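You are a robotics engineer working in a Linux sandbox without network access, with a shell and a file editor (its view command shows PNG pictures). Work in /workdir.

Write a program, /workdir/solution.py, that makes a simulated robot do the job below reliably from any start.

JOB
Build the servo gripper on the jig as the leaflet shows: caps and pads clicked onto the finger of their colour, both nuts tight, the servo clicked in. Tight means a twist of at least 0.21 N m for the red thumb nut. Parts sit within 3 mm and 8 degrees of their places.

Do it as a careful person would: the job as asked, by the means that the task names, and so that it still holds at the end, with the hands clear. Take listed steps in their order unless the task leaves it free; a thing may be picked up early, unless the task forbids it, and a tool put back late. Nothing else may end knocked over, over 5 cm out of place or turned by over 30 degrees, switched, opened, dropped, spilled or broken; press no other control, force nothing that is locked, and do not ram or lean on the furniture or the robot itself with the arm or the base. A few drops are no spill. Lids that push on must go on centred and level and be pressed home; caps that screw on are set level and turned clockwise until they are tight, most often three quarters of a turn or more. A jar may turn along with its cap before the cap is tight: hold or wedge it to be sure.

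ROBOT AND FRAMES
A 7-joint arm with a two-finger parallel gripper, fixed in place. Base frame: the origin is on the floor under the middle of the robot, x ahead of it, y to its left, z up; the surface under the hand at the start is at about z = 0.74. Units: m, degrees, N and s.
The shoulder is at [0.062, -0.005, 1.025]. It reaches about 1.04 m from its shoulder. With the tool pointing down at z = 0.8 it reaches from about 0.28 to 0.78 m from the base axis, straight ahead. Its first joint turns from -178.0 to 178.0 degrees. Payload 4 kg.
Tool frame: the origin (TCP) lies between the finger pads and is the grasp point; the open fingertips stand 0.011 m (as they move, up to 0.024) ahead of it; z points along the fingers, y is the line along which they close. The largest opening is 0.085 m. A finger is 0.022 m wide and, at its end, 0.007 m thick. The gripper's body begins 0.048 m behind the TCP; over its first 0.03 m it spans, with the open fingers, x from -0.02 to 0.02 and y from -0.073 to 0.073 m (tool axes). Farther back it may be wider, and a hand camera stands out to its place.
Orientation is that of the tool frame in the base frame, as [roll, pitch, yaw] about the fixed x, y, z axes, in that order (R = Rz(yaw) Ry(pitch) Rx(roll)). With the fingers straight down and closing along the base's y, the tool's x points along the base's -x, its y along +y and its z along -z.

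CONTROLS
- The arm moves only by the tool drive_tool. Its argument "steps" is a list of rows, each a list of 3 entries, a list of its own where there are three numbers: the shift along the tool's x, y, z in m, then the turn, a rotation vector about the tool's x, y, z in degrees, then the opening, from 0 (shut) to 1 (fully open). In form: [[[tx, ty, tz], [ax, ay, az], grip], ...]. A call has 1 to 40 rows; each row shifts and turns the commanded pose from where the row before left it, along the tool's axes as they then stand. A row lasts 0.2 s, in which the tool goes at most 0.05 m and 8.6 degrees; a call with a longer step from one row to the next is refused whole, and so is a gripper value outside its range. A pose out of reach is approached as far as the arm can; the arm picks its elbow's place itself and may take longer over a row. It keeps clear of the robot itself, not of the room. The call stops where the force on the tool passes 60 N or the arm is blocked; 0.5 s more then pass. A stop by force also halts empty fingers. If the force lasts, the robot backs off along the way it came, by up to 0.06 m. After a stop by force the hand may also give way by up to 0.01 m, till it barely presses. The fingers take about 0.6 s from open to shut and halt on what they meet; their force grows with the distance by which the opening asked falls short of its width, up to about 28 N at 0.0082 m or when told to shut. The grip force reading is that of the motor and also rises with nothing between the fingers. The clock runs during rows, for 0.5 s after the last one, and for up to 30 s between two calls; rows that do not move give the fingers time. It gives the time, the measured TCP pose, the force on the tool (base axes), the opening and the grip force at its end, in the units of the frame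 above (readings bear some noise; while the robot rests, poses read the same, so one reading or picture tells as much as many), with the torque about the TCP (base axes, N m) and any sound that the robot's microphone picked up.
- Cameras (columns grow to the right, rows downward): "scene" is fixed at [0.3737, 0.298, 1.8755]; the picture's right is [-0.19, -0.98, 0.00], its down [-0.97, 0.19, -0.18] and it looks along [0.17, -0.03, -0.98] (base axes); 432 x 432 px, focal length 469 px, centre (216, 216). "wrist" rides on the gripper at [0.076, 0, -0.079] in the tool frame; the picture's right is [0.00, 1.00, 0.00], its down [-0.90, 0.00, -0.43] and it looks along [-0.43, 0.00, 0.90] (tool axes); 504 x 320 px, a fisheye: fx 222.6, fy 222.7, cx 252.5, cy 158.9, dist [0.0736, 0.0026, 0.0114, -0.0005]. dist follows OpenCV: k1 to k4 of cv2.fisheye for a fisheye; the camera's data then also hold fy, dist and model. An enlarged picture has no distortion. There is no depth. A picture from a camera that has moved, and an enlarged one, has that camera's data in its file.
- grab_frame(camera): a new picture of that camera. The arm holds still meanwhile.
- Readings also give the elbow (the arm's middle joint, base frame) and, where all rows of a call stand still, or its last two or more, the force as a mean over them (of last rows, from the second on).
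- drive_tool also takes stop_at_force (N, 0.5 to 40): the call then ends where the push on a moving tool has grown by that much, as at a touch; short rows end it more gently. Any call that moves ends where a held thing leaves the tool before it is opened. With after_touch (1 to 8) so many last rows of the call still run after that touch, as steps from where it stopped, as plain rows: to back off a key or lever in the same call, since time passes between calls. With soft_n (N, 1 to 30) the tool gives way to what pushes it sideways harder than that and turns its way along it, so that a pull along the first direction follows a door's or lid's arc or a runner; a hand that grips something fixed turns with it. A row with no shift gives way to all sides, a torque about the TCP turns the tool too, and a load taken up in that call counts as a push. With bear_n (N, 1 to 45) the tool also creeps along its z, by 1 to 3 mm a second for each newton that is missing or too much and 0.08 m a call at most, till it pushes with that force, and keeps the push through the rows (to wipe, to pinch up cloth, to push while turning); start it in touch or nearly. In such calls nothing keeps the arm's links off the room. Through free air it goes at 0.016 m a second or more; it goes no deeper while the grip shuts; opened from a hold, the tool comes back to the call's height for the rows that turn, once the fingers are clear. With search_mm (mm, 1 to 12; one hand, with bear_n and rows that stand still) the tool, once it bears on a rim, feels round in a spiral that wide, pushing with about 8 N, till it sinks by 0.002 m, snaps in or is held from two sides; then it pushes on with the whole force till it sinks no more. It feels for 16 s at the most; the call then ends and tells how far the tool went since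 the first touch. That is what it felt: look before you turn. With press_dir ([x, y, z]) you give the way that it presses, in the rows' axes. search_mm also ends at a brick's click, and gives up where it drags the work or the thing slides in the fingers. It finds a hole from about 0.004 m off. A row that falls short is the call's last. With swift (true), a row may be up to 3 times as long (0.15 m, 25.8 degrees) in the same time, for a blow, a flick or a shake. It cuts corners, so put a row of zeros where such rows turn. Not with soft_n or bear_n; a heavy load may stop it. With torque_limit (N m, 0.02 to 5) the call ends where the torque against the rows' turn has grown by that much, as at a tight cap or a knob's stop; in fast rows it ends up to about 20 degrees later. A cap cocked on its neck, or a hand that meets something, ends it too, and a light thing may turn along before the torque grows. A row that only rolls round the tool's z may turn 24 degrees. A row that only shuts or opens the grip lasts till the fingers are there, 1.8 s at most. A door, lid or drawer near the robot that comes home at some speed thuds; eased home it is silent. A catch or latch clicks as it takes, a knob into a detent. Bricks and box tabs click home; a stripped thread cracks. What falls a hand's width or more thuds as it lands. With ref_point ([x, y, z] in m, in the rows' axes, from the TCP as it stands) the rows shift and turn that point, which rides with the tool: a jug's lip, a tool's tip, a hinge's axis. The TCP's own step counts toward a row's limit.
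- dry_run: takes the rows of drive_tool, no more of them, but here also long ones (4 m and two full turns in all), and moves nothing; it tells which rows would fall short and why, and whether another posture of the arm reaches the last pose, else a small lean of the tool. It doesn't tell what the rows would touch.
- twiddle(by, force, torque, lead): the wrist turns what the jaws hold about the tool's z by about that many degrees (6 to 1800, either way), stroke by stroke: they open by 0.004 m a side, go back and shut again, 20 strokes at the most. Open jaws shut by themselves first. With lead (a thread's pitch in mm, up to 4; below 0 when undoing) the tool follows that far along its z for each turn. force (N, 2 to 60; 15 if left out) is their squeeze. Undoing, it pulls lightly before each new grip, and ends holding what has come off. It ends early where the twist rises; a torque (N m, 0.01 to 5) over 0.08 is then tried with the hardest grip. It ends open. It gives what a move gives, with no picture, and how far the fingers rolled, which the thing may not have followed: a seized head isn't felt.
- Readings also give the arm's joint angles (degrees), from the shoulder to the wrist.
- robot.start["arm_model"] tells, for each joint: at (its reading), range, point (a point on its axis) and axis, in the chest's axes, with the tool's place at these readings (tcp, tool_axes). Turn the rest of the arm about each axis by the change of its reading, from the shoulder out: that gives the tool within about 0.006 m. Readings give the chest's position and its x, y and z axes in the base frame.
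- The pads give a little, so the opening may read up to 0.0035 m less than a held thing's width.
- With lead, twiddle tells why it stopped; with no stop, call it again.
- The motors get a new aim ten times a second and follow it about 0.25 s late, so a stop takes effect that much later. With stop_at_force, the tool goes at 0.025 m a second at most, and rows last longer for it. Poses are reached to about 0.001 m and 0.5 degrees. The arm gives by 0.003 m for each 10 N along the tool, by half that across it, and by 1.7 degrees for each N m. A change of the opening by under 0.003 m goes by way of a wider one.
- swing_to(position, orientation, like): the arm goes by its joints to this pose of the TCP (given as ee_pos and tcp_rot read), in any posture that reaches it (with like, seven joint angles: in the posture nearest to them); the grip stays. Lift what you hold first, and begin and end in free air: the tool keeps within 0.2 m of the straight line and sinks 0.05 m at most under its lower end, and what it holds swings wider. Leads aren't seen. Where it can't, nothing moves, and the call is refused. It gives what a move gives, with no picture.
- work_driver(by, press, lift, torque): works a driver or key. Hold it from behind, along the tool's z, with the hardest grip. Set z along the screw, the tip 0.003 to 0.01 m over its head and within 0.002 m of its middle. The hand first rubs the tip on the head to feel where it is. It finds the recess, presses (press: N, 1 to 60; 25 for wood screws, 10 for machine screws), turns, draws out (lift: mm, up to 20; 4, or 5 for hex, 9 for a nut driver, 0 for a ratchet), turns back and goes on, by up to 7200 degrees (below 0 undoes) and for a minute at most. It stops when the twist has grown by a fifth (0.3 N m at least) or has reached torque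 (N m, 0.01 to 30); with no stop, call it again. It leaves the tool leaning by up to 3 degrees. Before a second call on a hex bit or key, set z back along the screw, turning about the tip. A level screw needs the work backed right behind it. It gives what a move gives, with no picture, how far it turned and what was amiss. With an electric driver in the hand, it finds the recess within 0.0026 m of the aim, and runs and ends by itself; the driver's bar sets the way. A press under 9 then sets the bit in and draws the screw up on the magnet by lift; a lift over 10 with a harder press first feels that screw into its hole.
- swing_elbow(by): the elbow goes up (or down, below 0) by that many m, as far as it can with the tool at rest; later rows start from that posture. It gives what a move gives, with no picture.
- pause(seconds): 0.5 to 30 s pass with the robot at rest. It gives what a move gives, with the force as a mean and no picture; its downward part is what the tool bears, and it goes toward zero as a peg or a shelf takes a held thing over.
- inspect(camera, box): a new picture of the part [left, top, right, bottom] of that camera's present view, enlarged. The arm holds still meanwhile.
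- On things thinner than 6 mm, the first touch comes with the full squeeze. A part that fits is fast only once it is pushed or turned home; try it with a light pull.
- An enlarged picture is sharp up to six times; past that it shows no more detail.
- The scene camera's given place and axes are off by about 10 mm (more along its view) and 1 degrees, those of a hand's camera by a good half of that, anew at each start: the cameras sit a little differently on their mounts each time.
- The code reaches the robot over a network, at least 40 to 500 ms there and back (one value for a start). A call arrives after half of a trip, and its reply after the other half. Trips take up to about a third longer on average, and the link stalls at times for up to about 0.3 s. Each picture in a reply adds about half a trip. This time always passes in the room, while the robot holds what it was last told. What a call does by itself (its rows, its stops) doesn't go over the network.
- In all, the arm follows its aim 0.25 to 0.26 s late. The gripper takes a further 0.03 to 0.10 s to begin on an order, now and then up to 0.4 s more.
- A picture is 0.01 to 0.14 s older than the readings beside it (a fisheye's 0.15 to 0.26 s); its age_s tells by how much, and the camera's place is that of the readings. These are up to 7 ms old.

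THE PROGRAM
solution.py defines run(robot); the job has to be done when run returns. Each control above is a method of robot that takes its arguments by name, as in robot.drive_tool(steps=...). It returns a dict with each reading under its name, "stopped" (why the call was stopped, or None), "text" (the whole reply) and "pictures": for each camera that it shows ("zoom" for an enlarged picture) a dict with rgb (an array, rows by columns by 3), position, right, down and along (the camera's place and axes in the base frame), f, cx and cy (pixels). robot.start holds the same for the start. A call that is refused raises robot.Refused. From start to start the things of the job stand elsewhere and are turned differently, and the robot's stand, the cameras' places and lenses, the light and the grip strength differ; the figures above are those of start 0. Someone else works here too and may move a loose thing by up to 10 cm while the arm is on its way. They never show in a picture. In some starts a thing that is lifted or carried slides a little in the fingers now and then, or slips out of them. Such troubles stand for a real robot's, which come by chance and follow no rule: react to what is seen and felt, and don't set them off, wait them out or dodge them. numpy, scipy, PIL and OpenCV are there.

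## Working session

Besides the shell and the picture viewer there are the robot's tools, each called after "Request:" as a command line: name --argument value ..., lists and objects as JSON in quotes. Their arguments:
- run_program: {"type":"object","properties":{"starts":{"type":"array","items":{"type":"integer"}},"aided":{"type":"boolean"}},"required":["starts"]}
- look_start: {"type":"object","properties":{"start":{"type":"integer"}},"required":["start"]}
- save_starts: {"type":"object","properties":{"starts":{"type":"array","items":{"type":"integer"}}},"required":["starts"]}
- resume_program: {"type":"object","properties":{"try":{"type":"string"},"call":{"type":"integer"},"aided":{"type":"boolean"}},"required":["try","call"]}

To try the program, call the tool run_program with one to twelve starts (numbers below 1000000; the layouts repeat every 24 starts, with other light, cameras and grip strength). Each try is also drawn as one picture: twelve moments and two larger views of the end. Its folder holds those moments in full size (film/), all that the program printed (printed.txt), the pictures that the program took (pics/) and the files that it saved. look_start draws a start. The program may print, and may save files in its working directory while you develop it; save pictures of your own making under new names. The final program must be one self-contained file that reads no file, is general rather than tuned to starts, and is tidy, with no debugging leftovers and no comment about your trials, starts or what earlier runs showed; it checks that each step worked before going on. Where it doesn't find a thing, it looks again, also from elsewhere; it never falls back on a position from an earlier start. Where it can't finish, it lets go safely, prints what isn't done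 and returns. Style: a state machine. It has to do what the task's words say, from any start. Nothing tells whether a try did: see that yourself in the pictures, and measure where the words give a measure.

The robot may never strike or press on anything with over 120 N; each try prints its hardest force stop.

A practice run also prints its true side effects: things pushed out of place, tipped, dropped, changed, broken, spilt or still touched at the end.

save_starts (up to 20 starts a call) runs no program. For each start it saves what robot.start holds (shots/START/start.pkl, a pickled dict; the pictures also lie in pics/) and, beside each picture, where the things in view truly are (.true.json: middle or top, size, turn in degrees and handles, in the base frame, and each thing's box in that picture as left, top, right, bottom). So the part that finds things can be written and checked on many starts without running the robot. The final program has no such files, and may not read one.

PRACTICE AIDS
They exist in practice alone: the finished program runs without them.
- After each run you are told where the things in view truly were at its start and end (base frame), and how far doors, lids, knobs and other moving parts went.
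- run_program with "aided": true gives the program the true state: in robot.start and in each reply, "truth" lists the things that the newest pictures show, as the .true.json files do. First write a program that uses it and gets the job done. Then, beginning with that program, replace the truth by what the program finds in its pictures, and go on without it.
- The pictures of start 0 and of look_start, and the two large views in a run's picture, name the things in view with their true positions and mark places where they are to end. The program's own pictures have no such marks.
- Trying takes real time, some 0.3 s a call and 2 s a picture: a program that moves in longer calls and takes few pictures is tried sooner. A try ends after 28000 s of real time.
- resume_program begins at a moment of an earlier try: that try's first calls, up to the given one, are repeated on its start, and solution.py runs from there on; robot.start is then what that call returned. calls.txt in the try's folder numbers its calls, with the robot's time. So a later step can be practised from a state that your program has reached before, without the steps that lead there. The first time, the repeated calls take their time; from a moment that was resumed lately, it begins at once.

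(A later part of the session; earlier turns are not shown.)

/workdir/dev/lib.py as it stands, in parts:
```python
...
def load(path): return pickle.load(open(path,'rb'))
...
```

View /workdir/runs/012_start2/film.png

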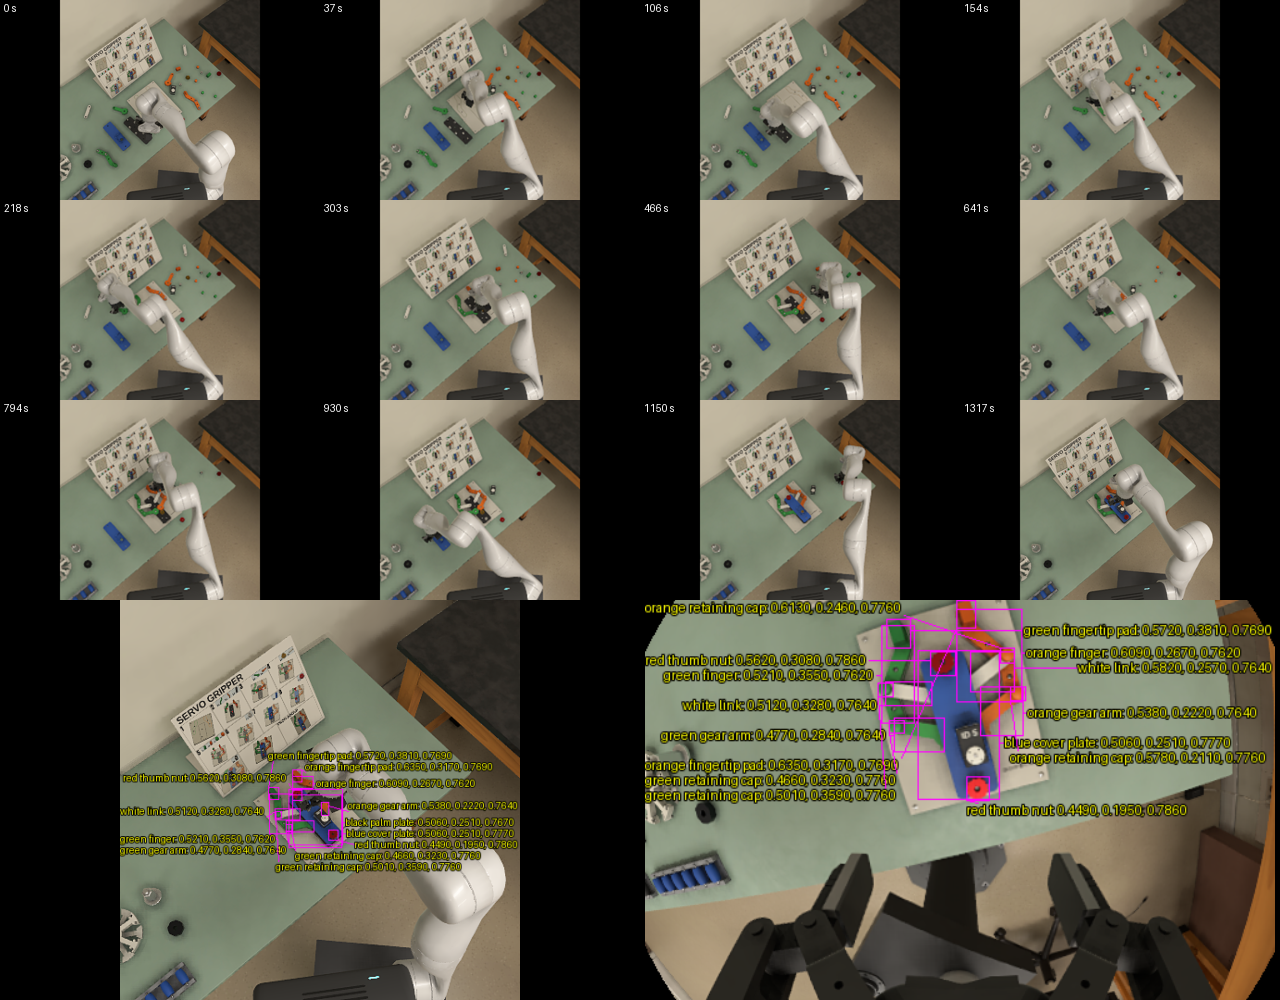

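```bash
cd /workdir; sed -n '/^== 17/,$p' runs/012_start2/detail.txt | cut -c1-200 | awk 'NR<=22 || (NR>=50 && NR<=66) || NR>=138'
```

```text
== 17 thumb nut call 540 clock 958.1 real 1059 q [29. 38.  0. 90.  0. 52. 15.]
  choose
  approach
   #541 962s d10 F[0.5 0.1 -0.1] Tz 0.00 g85.1 at[454 103 845] aim[-0.1 0.1 0.2 0.1 0.1 -0.2] q7 6 
   #542 963s pause F[-0.5 -0.4 0.0] Tz -0.02 g85.1 at[454 103 845] aim[0.1 0.2 -0.0 0.1 0.2 -0.1] q7 6 
    settle pic76 share 0.66 score 0.90 at 70.51 -141.00 moved 1.3
  pick builds=True cost 0.1 lean 0 twist -6 open 38 hold [0 0]
   #544 966s d6 F[-0.4 1.3 -0.8] Tz 0.00 g37.5 rel[0.1 0.6 -74.5 0.1 0.2 -0.3] aim[0.1 0.6 0.5 0.1 0.2 -0.3] q7 1 
   #545 969s d12 F[-0.2 -0.4 -0.2] Tz -0.03 g37.5 rel[-0.6 0.1 -14.8 0.1 0.1 -0.3] aim[-0.6 0.1 0.7 0.1 0.1 -0.3] q7 2 
   #546 971s d7 F[-0.9 -0.4 1.2] Tz 0.01 g37.5 rel[-0.2 0.4 0.6 0.1 0.1 -0.3] aim[-0.2 0.4 0.6 0.1 0.1 -0.3] q7 3 
   #547 972s d1 F[0.0 -0.2 -0.4] Tz 0.00 g28.1 rel[-0.2 0.4 0.5 0.1 0.2 0.2] aim[-0.2 0.4 0.5 0.1 0.2 0.2] q7 2 
   #548 974s d4 F[0.0 0.5 0.3] Tz 0.01 g28.1 rel[0.0 0.8 -24.1 0.1 0.2 0.2] aim[0.0 0.8 0.9 0.1 0.2 0.2] q7 2 
  carry_over
   #549 977s d15 F[-0.2 0.2 -0.5] Tz -0.02 g28.1 at[562 307 828] aim[-0.2 0.8 0.4 0.2 -0.0 0.3] q7 13 
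  align
   #550 979s pause F[-0.3 -0.6 -0.3] Tz -0.02 g28.1 at[562 307 828] aim[-0.3 0.9 0.5 0.2 -0.0 0.3] q7 13 
    held_pose pic77 share 0.62 mid-shift(tool) 0.16 -0.27 -0.15 turn -0.08 -0.12 0.46 gap 28.1
  insert
   #552 981s d5 F[-0.4 -0.3 0.0] Tz -0.01 g28.1 rel[-1.3 1.0 -9.6 0.1 -0.1 0.2] aim[0.0 0.0 0.0 0.1 -0.1 0.2] q7 13 
   #553 982s d2 F[0.4 -0.7 -0.3] Tz -0.02 g28.1 rel[1.3 -0.0 -9.3 0.1 -0.1 0.1] aim[0.0 0.0 0.0 0.1 -0.1 0.1] q7 13 
   #554 983s d1 F[0.4 -0.6 -1.2] Tz -0.01 g28.1 rel[0.6 -0.2 -11.1 0.1 -0.0 0.2] aim[0.0 0.0 0.0 0.1 -0.0 0.2] q7 13 
   #555 984s d1 F[0.3 1.1 -1.2] Tz -0.03 g28.1 rel[0.3 -0.1 -9.5 0.1 -0.1 0.2] aim[0.3 -0.1 0.5 0.1 -0.1 0.2] q7 13 
   #582 1065s d1 F[-0.3 -0.1 -0.6] Tz -0.03 g35.9 rel[-0.1 0.3 1.3 0.1 0.3 123.8] aim[0.3 -0.1 2.3 0.2 0.0 -0.3] q7 -80 
   #583 1070s d14 F[-0.2 0.5 0.5] Tz 0.02 g35.9 rel[-0.3 0.7 0.4 -0.3 0.3 -176.4] aim[0.3 -0.7 1.4 -0.2 -0.2 -0.5] q7 150 
   #584 1071s d1 F[0.7 -0.6 -0.2] Tz -0.02 g27.9 rel[-0.8 -0.1 0.9 -0.1 0.1 -176.3] aim[0.8 0.0 1.9 -0.1 -0.1 -0.4] q7 150 
   #585 1076s d14 F[-0.3 1.0 0.4] Tz -0.08 g26.7 rel[-0.3 -1.3 1.2 0.0 0.1 80.9] aim[0.0 0.0 0.0 0.0 0.0 0.0] q7 -53 stopped in row 13: the torque grew by the amount asked; the commanded pose is now t
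   #586 1077s d1 F[-0.4 0.2 1.2] Tz -0.03 g36.4 rel[-0.3 -1.2 1.2 0.0 0.1 80.8] aim[0.1 0.0 -0.0 -0.0 -0.0 -0.1] q7 -53 
   #587 1080s d6 F[0.0 0.1 0.3] Tz 0.00 g36.4 rel[-0.4 -1.0 1.3 0.2 -0.0 -39.2] aim[-0.3 0.2 0.1 0.2 0.0 -0.1] q7 19 
   #588 1092s twiddle F[-0.3 1.4 -0.7] Tz -0.02 g41.3 rel[1.1 0.9 1.2 -0.1 0.2 -16.7] aim[0.0 0.0 0.0 0.0 0.0 0.0] q7 -1 fingers rolled: 11.0 / strokes: 2 / stopped: the twist at the wrist rose to the
  release
   #589 1093s d1 F[0.4 -1.1 -0.7] Tz 0.04 g41.3 rel[1.1 0.9 1.2 -0.1 0.2 -16.7] aim[0.0 0.0 0.0 0.0 0.0 0.0] q7 -1 
   #590 1094s d1 F[0.8 -0.1 -0.3] Tz 0.00 g37.2 rel[1.1 0.9 1.2 -0.1 0.2 -16.7] aim[0.0 0.0 0.0 0.0 0.0 0.0] q7 -1 
   #591 1096s d6 F[-0.6 -0.5 -0.9] Tz -0.02 g37.2 rel[0.7 -0.2 -58.9 -0.1 0.2 -16.7] aim[-0.5 -1.1 -0.1 0.0 0.0 0.0] q7 2 
  check
   #592 1098s d1 F[-0.3 0.4 -0.1] Tz 0.02 g85.3 at[562 308 866] aim[-0.6 -0.9 0.7 0.0 0.0 0.0] q7 1 
    locate thumb nut pic78 share 0.65 off -0.4 0.1 0.0 -0.0 0.0 4.8
== 18 thumb nut call 593 clock 1097.8 real 1475 q [  7.  58. -56.  69.  47.  75.   1.]
  choose
  unwind
   #654 1248s d1 F[0.7 0.2 -0.1] Tz 0.04 g36.6 rel[1.1 1.1 0.9 0.6 0.1 50.7] aim[-0.4 0.1 0.0 0.1 -0.0 -0.7] q7 -28 
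   #655 1250s d4 F[-0.3 -0.8 0.1] Tz 0.03 g36.6 rel[1.4 0.3 -0.1 0.1 0.6 -39.6] aim[0.6 -0.8 -1.0 -0.3 0.2 -1.0] q7 6 
   #656 1262s twiddle F[0.0 0.7 -0.2] Tz -0.01 g41.0 rel[1.4 0.6 0.1 0.2 0.4 -19.2] aim[0.0 0.0 0.0 0.0 0.0 0.0] q7 -9 fingers rolled: 11.0 / strokes: 2 / stopped: the twist at the wrist rose to the t
  release
   #657 1262s d1 F[-1.1 -0.1 -0.8] Tz 0.03 g41.0 rel[1.4 0.6 0.1 0.2 0.4 -19.2] aim[0.0 0.0 0.0 0.0 0.0 0.0] q7 -9 
   #658 1264s d1 F[0.7 -0.2 -0.6] Tz 0.01 g37.3 rel[1.4 0.6 0.1 0.2 0.4 -19.2] aim[0.0 0.0 0.0 0.0 0.0 0.0] q7 -9 
   #659 1266s d6 F[0.3 0.1 -0.9] Tz -0.05 g37.3 rel[1.2 0.9 -59.6 0.2 0.4 -19.2] aim[-0.3 0.5 0.3 0.0 0.0 0.0] q7 -6 
  check
   #660 1267s d1 F[0.1 0.5 -1.1] Tz -0.04 g85.2 at[449 194 867] aim[-0.3 0.6 0.6 0.0 -0.1 0.0] q7 -6 
    locate thumb nut pic82 share 0.69 off 0.4 -0.8 0.0 -0.0 0.0 6.5
== 19 servo call 661 clock 1267.3 real 1900 q [ 11.  31. -22. 104.  15.  47.  -6.]
  choose
  approach
   #662 1271s d11 F[-0.1 -0.2 1.0] Tz -0.01 g85.2 at[639 168 853] aim[-0.4 -0.8 0.7 -0.1 0.1 -0.1] q7 -28 
   #663 1272s pause F[0.8 -0.7 0.4] Tz 0.00 g85.2 at[639 168 854] aim[-0.4 -0.8 0.4 0.0 0.1 -0.1] q7 -28 
    settle pic83 share 0.64 score 0.99 at 153.04 33.90 moved 2.0
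  pick builds=True cost 0.6 lean 0 twist -21 open 38 hold [0 0]
   #665 1275s d5 F[-0.1 -0.3 -0.1] Tz 0.00 g37.6 rel[0.1 -0.8 -74.4 -0.1 0.1 -0.3] aim[0.1 -0.8 0.6 -0.1 0.1 -0.3] q7 -26 
   #666 1278s d10 F[-0.8 0.1 0.1] Tz 0.03 g37.6 rel[-0.3 -0.1 -26.3 -0.1 0.1 -0.3] aim[-0.3 -0.1 -0.3 -0.1 0.1 -0.3] q7 -26 
   #667 1281s d11 F[0.5 0.1 0.7] Tz 0.01 g37.6 rel[-0.5 -0.2 1.0 -0.1 0.1 -0.3] aim[-0.5 -0.2 1.0 -0.1 0.1 -0.3] q7 -26 
   #668 1282s d1 F[0.2 -0.3 -0.6] Tz -0.02 g27.9 rel[-0.5 -0.4 0.6 -0.1 0.1 -0.3] aim[-0.5 -0.4 0.6 -0.1 0.1 -0.3] q7 -26 
   #669 1284s d4 F[0.3 0.5 -0.4] Tz 0.00 g27.9 rel[-0.6 -1.7 -24.7 0.0 0.1 -0.3] aim[-0.6 -1.7 0.3 0.0 0.1 -0.3] q7 -26 
  carry_over
   #670 1287s d13 F[0.0 0.4 -0.2] Tz 0.03 g27.9 at[493 228 834] aim[0.3 0.5 0.2 0.4 -0.1 -0.2] q7 2 
  align
   #671 1288s pause F[-0.2 0.6 -1.4] Tz -0.01 g27.9 at[493 228 834] aim[0.3 0.4 0.2 0.4 -0.1 -0.2] q7 2 
    held_pose pic84 share 0.90 mid-shift(tool) 0.00 -0.33 0.95 turn 0.09 1.07 0.13 gap 27.9
  insert
   #673 1290s d4 F[0.2 -1.2 0.0] Tz -0.01 g27.9 rel[-0.2 0.0 -7.7 -0.0 -0.0 -0.0] aim[-0.0 0.0 0.3 -0.0 -0.0 -0.0] q7 1 
   #674 1292s d5 F[-1.1 -0.7 3.6] Tz 0.01 g27.9 rel[-0.0 -0.0 -4.3 -0.0 0.1 -0.0] aim[-0.0 0.0 -1.8 -0.0 0.1 -0.0] q7 1 
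   #675 1294s d5 F[-0.6 0.0 -0.7] Tz 0.02 g27.9 rel[-0.3 0.5 -16.6 -0.0 -0.0 -0.0] aim[-0.0 0.5 1.4 -0.0 -0.0 -0.0] q7 2 
  align
   #676 1295s pause F[1.5 -0.7 -1.1] Tz 0.00 g27.9 at[494 228 834] aim[-0.0 0.5 1.5 -0.0 -0.0 -0.0] q7 2 
    held_pose pic85 share 0.91 mid-shift(tool) -0.02 0.02 0.08 turn 0.02 0.05 0.03 gap 27.9
  insert
   #678 1298s d4 F[0.3 0.3 -0.2] Tz -0.01 g27.9 rel[-0.4 -0.2 -6.3 0.0 0.0 0.0] aim[0.0 0.0 0.0 0.0 0.0 0.0] q7 1 
   #679 1299s d2 F[-0.3 0.1 -0.9] Tz 0.00 g27.9 rel[0.2 0.6 -8.5 0.0 0.0 0.0] aim[0.0 0.0 0.0 0.0 0.0 0.0] q7 1 
   #680 1300s d1 F[-1.0 0.1 -0.8] Tz 0.02 g27.9 rel[-0.9 -0.0 -7.1 0.0 0.0 0.0] aim[0.0 0.0 0.0 0.0 0.0 0.0] q7 1 
   #681 1301s d1 F[0.3 0.5 0.0] Tz 0.01 g27.9 rel[0.8 -0.2 -8.2 0.0 0.0 0.0] aim[0.0 0.0 0.0 0.0 0.0 0.0] q7 1 
   #682 1302s d1 F[-0.6 -0.5 -1.2] Tz 0.00 g27.9 rel[-0.9 -0.1 -8.4 0.0 0.0 0.0] aim[-0.7 -0.2 -0.4 0.0 0.0 0.0] q7 1 
   #683 1303s d5 F[0.6 -0.8 -0.1] Tz -0.01 g27.9 rel[-0.4 0.1 -3.4 0.0 0.0 0.0] aim[-0.3 0.1 -0.9 0.0 0.0 0.0] q7 1 
   #684 1305s d3 F[1.1 -1.9 0.8] Tz -0.01 g27.9 rel[-0.9 0.5 0.8 0.1 0.6 0.0] aim[-1.0 0.5 -1.2 0.1 0.6 0.0] q7 1 heard: snap
  click
   #685 1307s d6 F[-4.2 -4.8 16.1] Tz -0.06 g27.9 rel[-0.9 0.4 0.9 0.0 0.4 0.1] aim[-1.0 0.4 -9.1 0.0 0.4 0.1] q7 1 
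  release
   #686 1308s d4 F[-0.2 -0.8 -2.3] Tz -0.08 g27.9 rel[-0.9 0.3 0.7 0.0 0.3 0.1] aim[-0.9 0.3 -0.2 0.0 0.3 0.1] q7 1 
   #687 1310s d1 F[-0.6 0.0 0.6] Tz -0.04 g38.1 rel[-1.5 -0.4 -0.5 -0.0 0.3 -0.4] aim[-1.5 -0.4 -1.4 -0.0 0.3 -0.4] q7 1 
   #688 1312s d6 F[0.0 -1.2 0.5] Tz -0.01 g38.1 rel[-2.4 0.2 -59.7 -0.0 0.3 -0.4] aim[-1.4 0.0 -0.6 -0.0 0.3 -0.4] q7 4 
  check
   #689 1313s d1 F[-0.2 -0.7 0.0] Tz -0.03 g85.1 at[493 228 877] aim[-1.4 0.0 -0.2 -0.0 0.2 -0.4] q7 4 
    locate servo pic86 share 0.70 off 0.1 0.0 -0.0 0.0 0.0 0.1
== 20 end call 690 clock 1312.9 real 1978 q [ 14.  37. -23.  91.  17.  56.   4.]
  choose
  finish
   #691 1317s d13 F[0.2 -0.2 -0.3] Tz 0.01 g85.1 at[454 222 1030] aim[-1.4 0.3 -0.3 0.3 -0.2 -0.3] q7 -7 
END done 20 calls 691 pics 87 real 1981
```

```bash
cd /workdir && sed -n '/^== 17/,/^== 18/p' runs/012_start2/detail.txt | sed -n '22,52p' | cut -c1-130; echo; sed -n '/^== 1 /,$p' runs/012_start0/detail.txt | tail -12 | cut -c1-150;  tail -14 runs/012_start1/detail.txt | cut -c1-150
cat > dev/pics.py <<'E'
import pickle,cv2,numpy as np,sys
# usage: pics.py out cols size run:i,j run:i ...
ims=[];S=int(sys.argv[3]);C=int(sys.argv[2])
for a in sys.argv[4:]:
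    r,idx=a.split(':');L=pickle.load(open(f'/workdir/runs/{r}/log.pkl','rb'))
    for i in map(int,idx.split(',')):
        im=np.array(L['log'][i]['pic']['rgb']);s=S/max(im.shape[:2]);im=cv2.resize(im,None,fx=s,fy=s,interpolation=cv2.INTER_AREA)
        c=np.zeros((S,S,3),np.uint8);c[:im.shape[0],:im.shape[1]]=im;cv2.putText(c,f"{r[:3]}s{r[9:]}:{i} {L['log'][i]['tag']}",(5,16),0,0.5,(255,255,0),1);ims.append(c)
while len(ims)%C: ims.append(ims[0]*0)
cv2.imwrite(sys.argv[1],np.vstack([np.hstack(ims[k:k+C]) for k in range(0,len(ims),C)])[...,::-1])
E
python3 dev/pics.py tmp/a.png 3 420 012_start0:15,16,17 012_start1:34,35,36
```

```text
   #555 984s d1 F[0.3 1.1 -1.2] Tz -0.03 g28.1 rel[0.3 -0.1 -9.5 0.1 -0.1 0.2] aim[0.3 -0.1 0.5 0.1 -0.1 0.2] q7 13 
   #556 986s d5 F[-1.3 -1.4 3.5] Tz -0.03 g28.1 rel[-0.9 -0.1 -5.8 0.1 -0.1 0.2] aim[-0.9 -0.1 -1.3 0.1 -0.1 0.2] q7 14 
  screw
   #557 989s d8 F[1.5 0.4 2.5] Tz -0.01 g28.1 rel[0.6 0.9 -5.7 0.4 0.4 163.9] aim[-0.3 -1.1 -1.6 0.3 -0.2 0.0] q7 -112 
   #558 990s d1 F[0.3 0.6 -1.0] Tz -0.01 g36.4 rel[0.2 0.1 -3.7 -0.1 -0.2 163.9] aim[-0.1 -0.1 0.4 -0.1 0.1 0.0] q7 -113 
   #559 995s d14 F[0.8 -0.7 -0.1] Tz 0.00 g36.4 rel[0.2 0.5 -3.7 0.0 0.3 -136.1] aim[-0.5 -0.3 0.4 -0.2 0.1 0.0] q7 115 
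   #560 997s d1 F[1.1 -0.2 0.9] Tz -0.01 g28.0 rel[-0.1 0.1 -3.4 0.2 0.3 -135.9] aim[-0.1 -0.2 0.7 -0.1 0.2 0.2] q7 115 
   #561 1001s d12 F[1.0 -0.3 -0.3] Tz -0.03 g28.0 rel[-0.2 0.1 -2.8 -0.0 0.1 128.8] aim[0.3 0.1 0.5 0.1 0.0 0.3] q7 -84 
   #562 1002s d1 F[0.1 0.3 0.0] Tz 0.03 g36.0 rel[-0.4 -0.3 -2.5 -0.0 0.1 128.6] aim[0.0 0.5 0.8 0.1 0.0 0.1] q7 -84 
   #563 1007s d14 F[0.0 -0.6 -0.6] Tz 0.00 g36.0 rel[-0.5 1.0 -2.2 -0.1 0.6 -171.6] aim[0.4 -1.1 1.1 -0.4 -0.0 -0.1] q7 150 
   #564 1008s d1 F[0.1 0.1 0.5] Tz 0.01 g27.9 rel[-0.1 0.3 -2.6 0.1 0.4 -171.6] aim[0.0 -0.3 0.7 -0.3 0.1 -0.1] q7 150 
   #565 1014s d14 F[-0.9 -1.7 1.8] Tz -0.01 g27.9 rel[-0.1 0.2 -1.7 -0.1 0.3 128.4] aim[0.2 -0.0 0.8 0.2 0.1 0.2] q7 -80 
   #566 1015s d1 F[-0.5 -0.4 0.1] Tz 0.00 g35.9 rel[-0.3 0.2 -1.1 -0.1 0.3 128.4] aim[0.4 0.2 1.4 0.2 0.1 0.2] q7 -80 
   #567 1020s d14 F[-0.1 -0.9 0.4] Tz 0.01 g35.9 rel[-0.9 0.2 0.3 -0.5 0.2 -171.6] aim[0.9 -0.3 2.8 -0.2 -0.3 0.2] q7 145 
   #568 1021s d1 F[0.0 -0.4 0.9] Tz -0.01 g27.9 rel[-1.1 -0.1 0.2 -0.3 0.2 -171.5] aim[1.1 -0.0 2.7 -0.2 -0.2 0.3] q7 144 
   #569 1026s d13 F[1.1 -1.5 0.2] Tz -0.02 g27.9 rel[-0.6 0.1 -0.1 -0.2 0.3 122.8] aim[0.4 0.4 2.4 0.1 0.2 0.1] q7 -75 
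   #570 1027s d1 F[-0.5 -0.6 0.0] Tz 0.02 g35.7 rel[-0.6 0.4 -1.3 -0.1 0.1 122.8] aim[0.6 0.3 1.2 0.0 0.1 0.1] q7 -75 
   #571 1032s d14 F[0.8 1.2 0.3] Tz 0.01 g35.7 rel[-0.3 -0.1 -1.2 0.0 0.2 -177.7] aim[0.3 0.0 1.3 -0.1 0.0 -0.4] q7 150 
   #572 1033s d1 F[1.9 0.3 -0.4] Tz 0.02 g27.8 rel[-0.7 -0.2 -0.7 0.0 0.0 -177.5] aim[0.7 0.1 1.8 -0.0 0.0 -0.2] q7 150 
   #573 1038s d14 F[3.1 -1.2 -0.9] Tz 0.01 g27.8 rel[-0.4 0.2 0.0 -0.1 -0.1 122.7] aim[0.4 0.2 1.8 -0.1 0.0 0.3] q7 -78 
   #574 1040s d1 F[0.1 0.3 -0.2] Tz -0.01 g35.9 rel[-0.4 0.2 -1.1 0.0 -0.1 122.5] aim[0.4 0.2 0.7 -0.1 -0.1 0.1] q7 -78 
   #575 1045s d14 F[-0.2 0.0 -0.8] Tz -0.02 g35.9 rel[-0.8 0.8 -1.2 -0.3 0.0 -177.6] aim[0.8 -0.8 0.6 -0.0 -0.2 0.0] q7 153 
   #576 1046s d1 F[1.4 1.7 -0.3] Tz -0.04 g28.1 rel[-0.6 0.7 -0.9 -0.3 0.2 -177.4] aim[0.6 -0.7 0.9 -0.1 -0.2 0.2] q7 153 
   #577 1051s d14 F[0.1 0.1 2.6] Tz -0.05 g28.1 rel[-0.2 0.3 0.3 0.0 0.2 125.8] aim[0.4 0.0 1.3 0.1 0.0 0.1] q7 -82 
   #578 1052s d1 F[-0.1 0.4 0.4] Tz -0.03 g36.1 rel[-0.9 -0.3 1.4 -0.1 0.2 125.7] aim[0.3 0.9 2.4 0.1 0.1 0.0] q7 -82 
   #579 1058s d14 F[-1.3 -0.2 -0.3] Tz 0.05 g36.1 rel[-0.4 0.6 0.8 -0.3 0.1 -174.4] aim[0.3 -0.6 1.8 -0.1 -0.2 -0.1] q7 148 
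   #580 1059s d1 F[0.2 0.4 0.5] Tz -0.01 g28.3 rel[-0.3 0.2 0.6 -0.3 0.1 -174.3] aim[0.3 -0.3 1.6 -0.1 -0.2 0.0] q7 148 
   #581 1064s d13 F[0.6 0.8 -0.7] Tz -0.05 g28.3 rel[-0.1 0.3 1.4 0.2 0.2 124.0] aim[0.3 -0.1 2.4 0.2 -0.1 -0.1] q7 -80 
   #582 1065s d1 F[-0.3 -0.1 -0.6] Tz -0.03 g35.9 rel[-0.1 0.3 1.3 0.1 0.3 123.8] aim[0.3 -0.1 2.3 0.2 0.0 -0.3] q7 -80 
   #583 1070s d14 F[-0.2 0.5 0.5] Tz 0.02 g35.9 rel[-0.3 0.7 0.4 -0.3 0.3 -176.4] aim[0.3 -0.7 1.4 -0.2 -0.2 -0.5] q7 150 
   #584 1071s d1 F[0.7 -0.6 -0.2] Tz -0.02 g27.9 rel[-0.8 -0.1 0.9 -0.1 0.1 -176.3] aim[0.8 0.0 1.9 -0.1 -0.1 -0.4] q7 150 

   #72 144s d12 F[0.3 -0.2 -1.6] Tz -0.01 g19.9 at[559 347 792] aim[-2.3 0.9 -0.4 -0.0 -0.1 0.0] q7 -2 
   #73 146s d5 F[0.5 0.0 -0.6] Tz 0.02 g19.9 at[559 348 770] aim[-1.2 0.3 0.8 -0.1 -0.0 0.0] q7 -2 
   #74 147s d4 F[0.1 -0.6 0.2] Tz -0.02 g19.9 at[559 346 768] aim[0.0 0.0 0.0 0.0 0.0 0.0] q7 -2 STOP4
   #75 148s d1 F[1.0 0.2 -0.9] Tz 0.02 g32.3 at[560 346 768] aim[0.1 0.1 0.0 0.0 0.0 0.0] q7 -2 
   #76 150s d5 F[-0.2 0.1 -0.4] Tz 0.00 g32.3 at[538 328 838] aim[0.5 0.9 -0.3 0.0 0.1 0.0] q7 -1 
  choose
  approach
   #77 153s d10 F[0.6 0.1 1.2] Tz 0.00 g85.3 at[566 354 840] aim[0.3 -0.5 0.9 -0.1 -0.1 -0.1] q7 -12 
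   #78 154s pause F[-0.1 0.3 0.8] Tz 0.00 g85.3 at[566 354 840] aim[0.3 -0.5 0.8 -0.1 -0.1 -0.1] q7 -12 
    settle pic17 share 0.23 score 1.00 at -177.50 16.70 moved 3.8
  choose
END done 1 calls 79 pics 18 real 165
   #233 428s d4 F[-0.4 0.2 0.7] Tz -0.04 g17.8 at[304 595 769] aim[1.7 0.1 -0.5 -0.0 0.0 -0.3] q7 41 
   #234 429s d1 F[-0.5 0.6 0.2] Tz 0.00 g30.1 at[304 594 768] aim[0.9 -0.1 0.3 0.0 0.0 -0.4] q7 41 
   #235 431s d5 F[-0.1 0.0 -0.8] Tz -0.01 g30.1 at[320 557 832] aim[0.4 0.7 -0.2 0.0 0.0 -0.4] q7 43 
  choose
  unwind
   #236 436s d21 F[1.5 -0.4 0.2] Tz -0.01 g30.1 at[306 317 1042] aim[0.8 1.2 -1.7 0.1 -0.1 -0.2] q7 31 
   #237 439s swing_to F[0.3 0.7 -0.1] Tz -0.01 g30.1 at[305 316 1040] aim[0.1 -0.1 0.1 0.1 0.1 -0.1] q7 -0 
  choose
  approach
   #238 444s d22 F[0.4 -0.7 -0.4] Tz 0.03 g85.4 at[302 604 840] aim[-1.3 1.0 0.7 0.1 0.1 0.0] q7 65 
   #239 446s pause F[0.8 -0.7 0.3] Tz -0.04 g85.4 at[302 605 840] aim[-1.0 1.0 0.3 -0.0 0.1 0.0] q7 65 
    settle pic36 share 0.16 score 1.00 at -198.07 106.99 moved 3.7
  choose
END done 7 calls 240 pics 37 real 457
```

View /workdir/tmp/a.png

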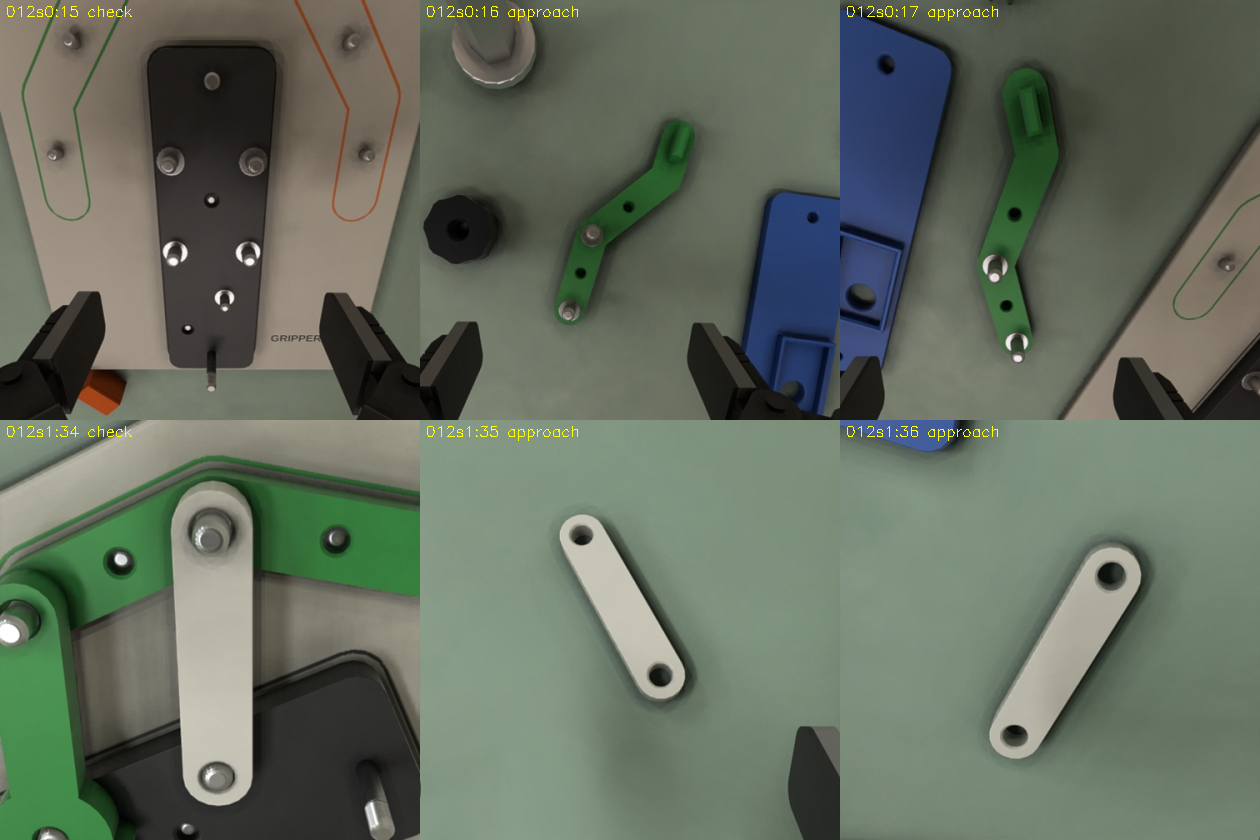

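```bash
cd /workdir && cat > tmp/d2.py <<'E'
import re,numpy as np,glob
for f in sorted(glob.glob('runs/012_start*/detail.txt')):
    st=None;seq=[];out=[]
    for l in open(f):
        if re.match(r'  \w',l):
            if st=='insert' and seq: out.append(seq)
            st=l.split()[0];seq=[]
        m=re.match(r'   #(\d+) \S+ d(\d+) F\[(.*?)\].*rel\[(.*?)\]',l)
        if m: seq.append((int(m[2]),np.array(m[3].split(),float),np.array(m[4].split(),float)))
    for s in out: print(f[-17:-11],' | '.join(f"d{n} {r[0]:.1f},{r[1]:.1f},{r[2]:.1f}"+(f" F{F[2]:.0f}" if F[2]>2 else '') for n,F,r in s))
E
python3 tmp/d2.py
```

```text
start0 d4 -2.1,2.0,-9.9 | d2 0.9,-0.2,-11.4 | d2 -0.1,-0.4,-9.3 | d1 -0.1,-0.5,-10.1 | d1 -0.1,0.7,-9.3 | d5 -0.3,0.5,-5.7 | d4 0.5,0.5,0.4 F2
start1 d4 -0.6,-0.7,-9.3 | d1 -0.1,0.3,-9.9 | d5 0.1,0.4,-4.6 | d4 0.2,0.4,0.1 F3
start1 d4 -0.9,0.6,-8.2 | d2 0.2,-0.4,-10.2 | d1 -0.0,1.1,-9.6 | d1 -0.0,-0.7,-10.8 | d1 -0.2,-0.6,-9.2 | d5 0.3,0.6,-4.3 | d4 0.2,0.0,-0.4 F3
start1 d5 0.1,0.4,-9.4 | d1 -0.0,0.3,-9.3 | d1 0.4,-0.9,-10.5 | d1 -0.4,0.1,-10.3 | d1 -0.4,0.0,-10.4 | d5 0.5,0.1,-3.5 | d4 0.8,0.0,-0.5 F3
start1 d4 0.1,-0.5,-18.1 | d1 -0.8,0.3,-20.8 | d2 -0.2,-0.7,-19.3 | d1 0.5,0.7,-19.3 | d1 0.7,-0.5,-20.5 | d5 0.6,0.4,-15.6 F2 | d8 -0.1,0.6,-0.1
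start1 d4 0.1,-0.5,-19.1 | d1 0.4,0.4,-20.5 | d1 0.4,0.5,-19.0 | d1 -0.9,-0.4,-20.5 | d1 -0.9,-0.2,-19.0 | d5 -0.3,0.3,-13.5 | d8 -0.1,-0.6,-0.5 F5
start1 d4 0.9,0.4,-18.9 | d1 -0.6,-0.1,-19.3 | d1 -0.5,0.3,-19.3 | d1 0.5,-0.6,-20.4 | d1 -0.6,-0.1,-19.8 | d5 0.0,-0.6,-14.1 | d8 0.2,-0.2,-0.2 F3
start1 d4 0.4,-0.6,-20.6 | d1 0.4,0.0,-20.8 | d1 -0.5,0.3,-18.4 | d1 1.1,-0.4,-19.7 | d1 -0.5,0.3,-19.4 | d5 -0.7,-0.1,-13.9 | d8 -0.5,-0.5,0.3 F3
start2 d4 -1.6,0.1,-9.7 | d2 -0.3,-0.1,-10.1 | d5 0.7,-0.1,-5.9 | d4 0.5,-0.3,0.2
start2 d4 -0.6,0.4,-11.0 | d1 -0.6,0.4,-9.6 | d1 0.5,0.6,-10.7 | d1 -0.9,-1.0,-10.0 | d1 1.2,0.2,-10.1 | d5 0.7,0.2,-4.2 | d4 1.0,-0.1,-1.4 F6
start2 d4 -1.1,0.7,-10.4 | d1 -0.0,0.1,-9.2 | d5 0.9,-0.1,-4.5 | d4 0.7,-0.1,-0.0 F4
start2 d4 0.7,-0.7,-21.2 | d2 0.4,1.0,-18.5 | d2 -0.3,-0.1,-19.9 | d5 -0.4,-0.7,-15.3 | d8 -0.8,-0.3,0.6 F2
start2 d4 -0.4,0.6,-19.4 | d1 0.4,0.1,-19.5 | d5 0.0,0.2,-14.6 | d8 -0.3,-0.4,0.2 F2
start2 d4 -0.2,-0.4,-19.2 | d1 0.0,-0.5,-19.7 | d1 -0.7,0.6,-19.4 | d1 0.4,0.5,-19.6 | d1 -0.4,-0.1,-19.7 | d5 -0.1,0.0,-13.3 | d8 -0.1,0.0,0.4
start2 d4 0.6,-0.3,-18.9 | d1 -0.7,-0.1,-19.6 | d1 0.6,-0.1,-19.3 | d1 0.3,-0.1,-20.6 | d1 0.4,-0.1,-19.1 | d5 0.8,-0.3,-13.1 | d8 0.7,-0.7,0.4 F4
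start2 d4 -0.0,0.7,-18.2 | d1 -0.2,-0.4,-19.4 | d5 0.1,-0.4,-14.1 | d8 -0.1,-0.3,0.5
start2 d5 1.0,-0.2,-18.2 | d1 0.1,0.4,-17.0 | d1 0.1,-0.5,-16.8 | d1 1.1,0.5,-16.8 | d1 0.3,-0.4,-16.7 | d5 1.2,-0.0,-12.7 | d7 1.7,0.3,-1.8 F4
start2 d4 -0.4,-0.3,-17.7 | d1 -0.1,-0.6,-17.0 | d1 -0.2,-0.6,-16.9 | d1 -0.9,0.4,-18.2 | d1 0.1,-0.7,-15.6 | d5 -0.0,0.7,-10.5 | d7 -0.2,0.6,1.1 F3
start2 d4 1.8,-0.1,-9.0 | d2 -1.3,-0.6,-10.4 | d2 0.6,0.6,-9.1 | d1 -0.6,0.3,-8.7 | d1 0.1,-1.4,-10.3 | d5 0.2,0.3,-5.3 | d3 0.4,0.4,-4.4 | d5 0.7,-0.4,-18.6
start2 d4 0.3,-1.3,-8.7 | d2 0.5,0.9,-9.2 | d1 -0.5,0.1,-9.9 | d1 -0.5,0.2,-9.7 | d1 0.3,-0.6,-9.9 | d5 0.8,-0.3,-4.9 | d3 0.6,-0.5,-4.9 F2 | d3 -2.2,1.7,2.0
start2 d4 -0.0,0.2,-8.8 | d5 1.2,0.0,-5.5 F3 | d3 0.8,0.1,-1.3 F4
start2 d4 0.2,0.1,-9.3 | d5 -0.0,0.2,-3.2 | d3 0.5,0.2,0.0 F6
start2 d4 0.1,0.2,-9.5 | d5 -0.8,-0.1,-3.7 | d3 -0.2,-0.3,-0.4 F3
start2 d4 -1.6,0.1,-29.3 | d1 -0.7,0.6,-30.1 | d1 -0.7,0.5,-30.3 | d1 -0.5,-0.3,-28.9 | d1 -1.1,1.0,-30.7 | d5 -1.6,-0.5,-25.3 | d14 0.1,-0.1,-0.0
start2 d4 -0.4,0.2,-30.8 | d1 -1.7,-0.3,-28.5 | d2 -1.1,0.0,-31.4 | d1 0.6,-0.7,-29.5 | d2 -1.8,-0.1,-30.7 | d5 -1.3,-0.2,-26.4 F4 | d5 -2.9,-0.0,-39.8
start2 d4 -1.2,-0.1,-29.8 | d5 -1.1,0.3,-23.7 | d14 -0.2,0.5,0.5 F4
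start2 d4 -0.9,0.5,-18.7 | d1 -1.0,0.5,-18.5 | d1 0.5,-0.0,-17.1 | d1 0.7,-0.1,-18.3 | d1 -0.2,0.7,-17.7 | d5 -0.2,0.5,-12.5 | d8 0.1,0.3,0.3
start2 d5 -1.3,1.0,-9.6 | d2 1.3,-0.0,-9.3 | d1 0.6,-0.2,-11.1 | d1 0.3,-0.1,-9.5 | d5 -0.9,-0.1,-5.8 F4
start2 d5 -0.3,0.2,-10.3 | d5 0.2,0.6,-6.0 F2
start2 d4 -0.2,0.0,-7.7 | d5 -0.0,-0.0,-4.3 F4 | d5 -0.3,0.5,-16.6
start2 d4 -0.4,-0.2,-6.3 | d2 0.2,0.6,-8.5 | d1 -0.9,-0.0,-7.1 | d1 0.8,-0.2,-8.2 | d1 -0.9,-0.1,-8.4 | d5 -0.4,0.1,-3.4 | d3 -0.9,0.5,0.8
```

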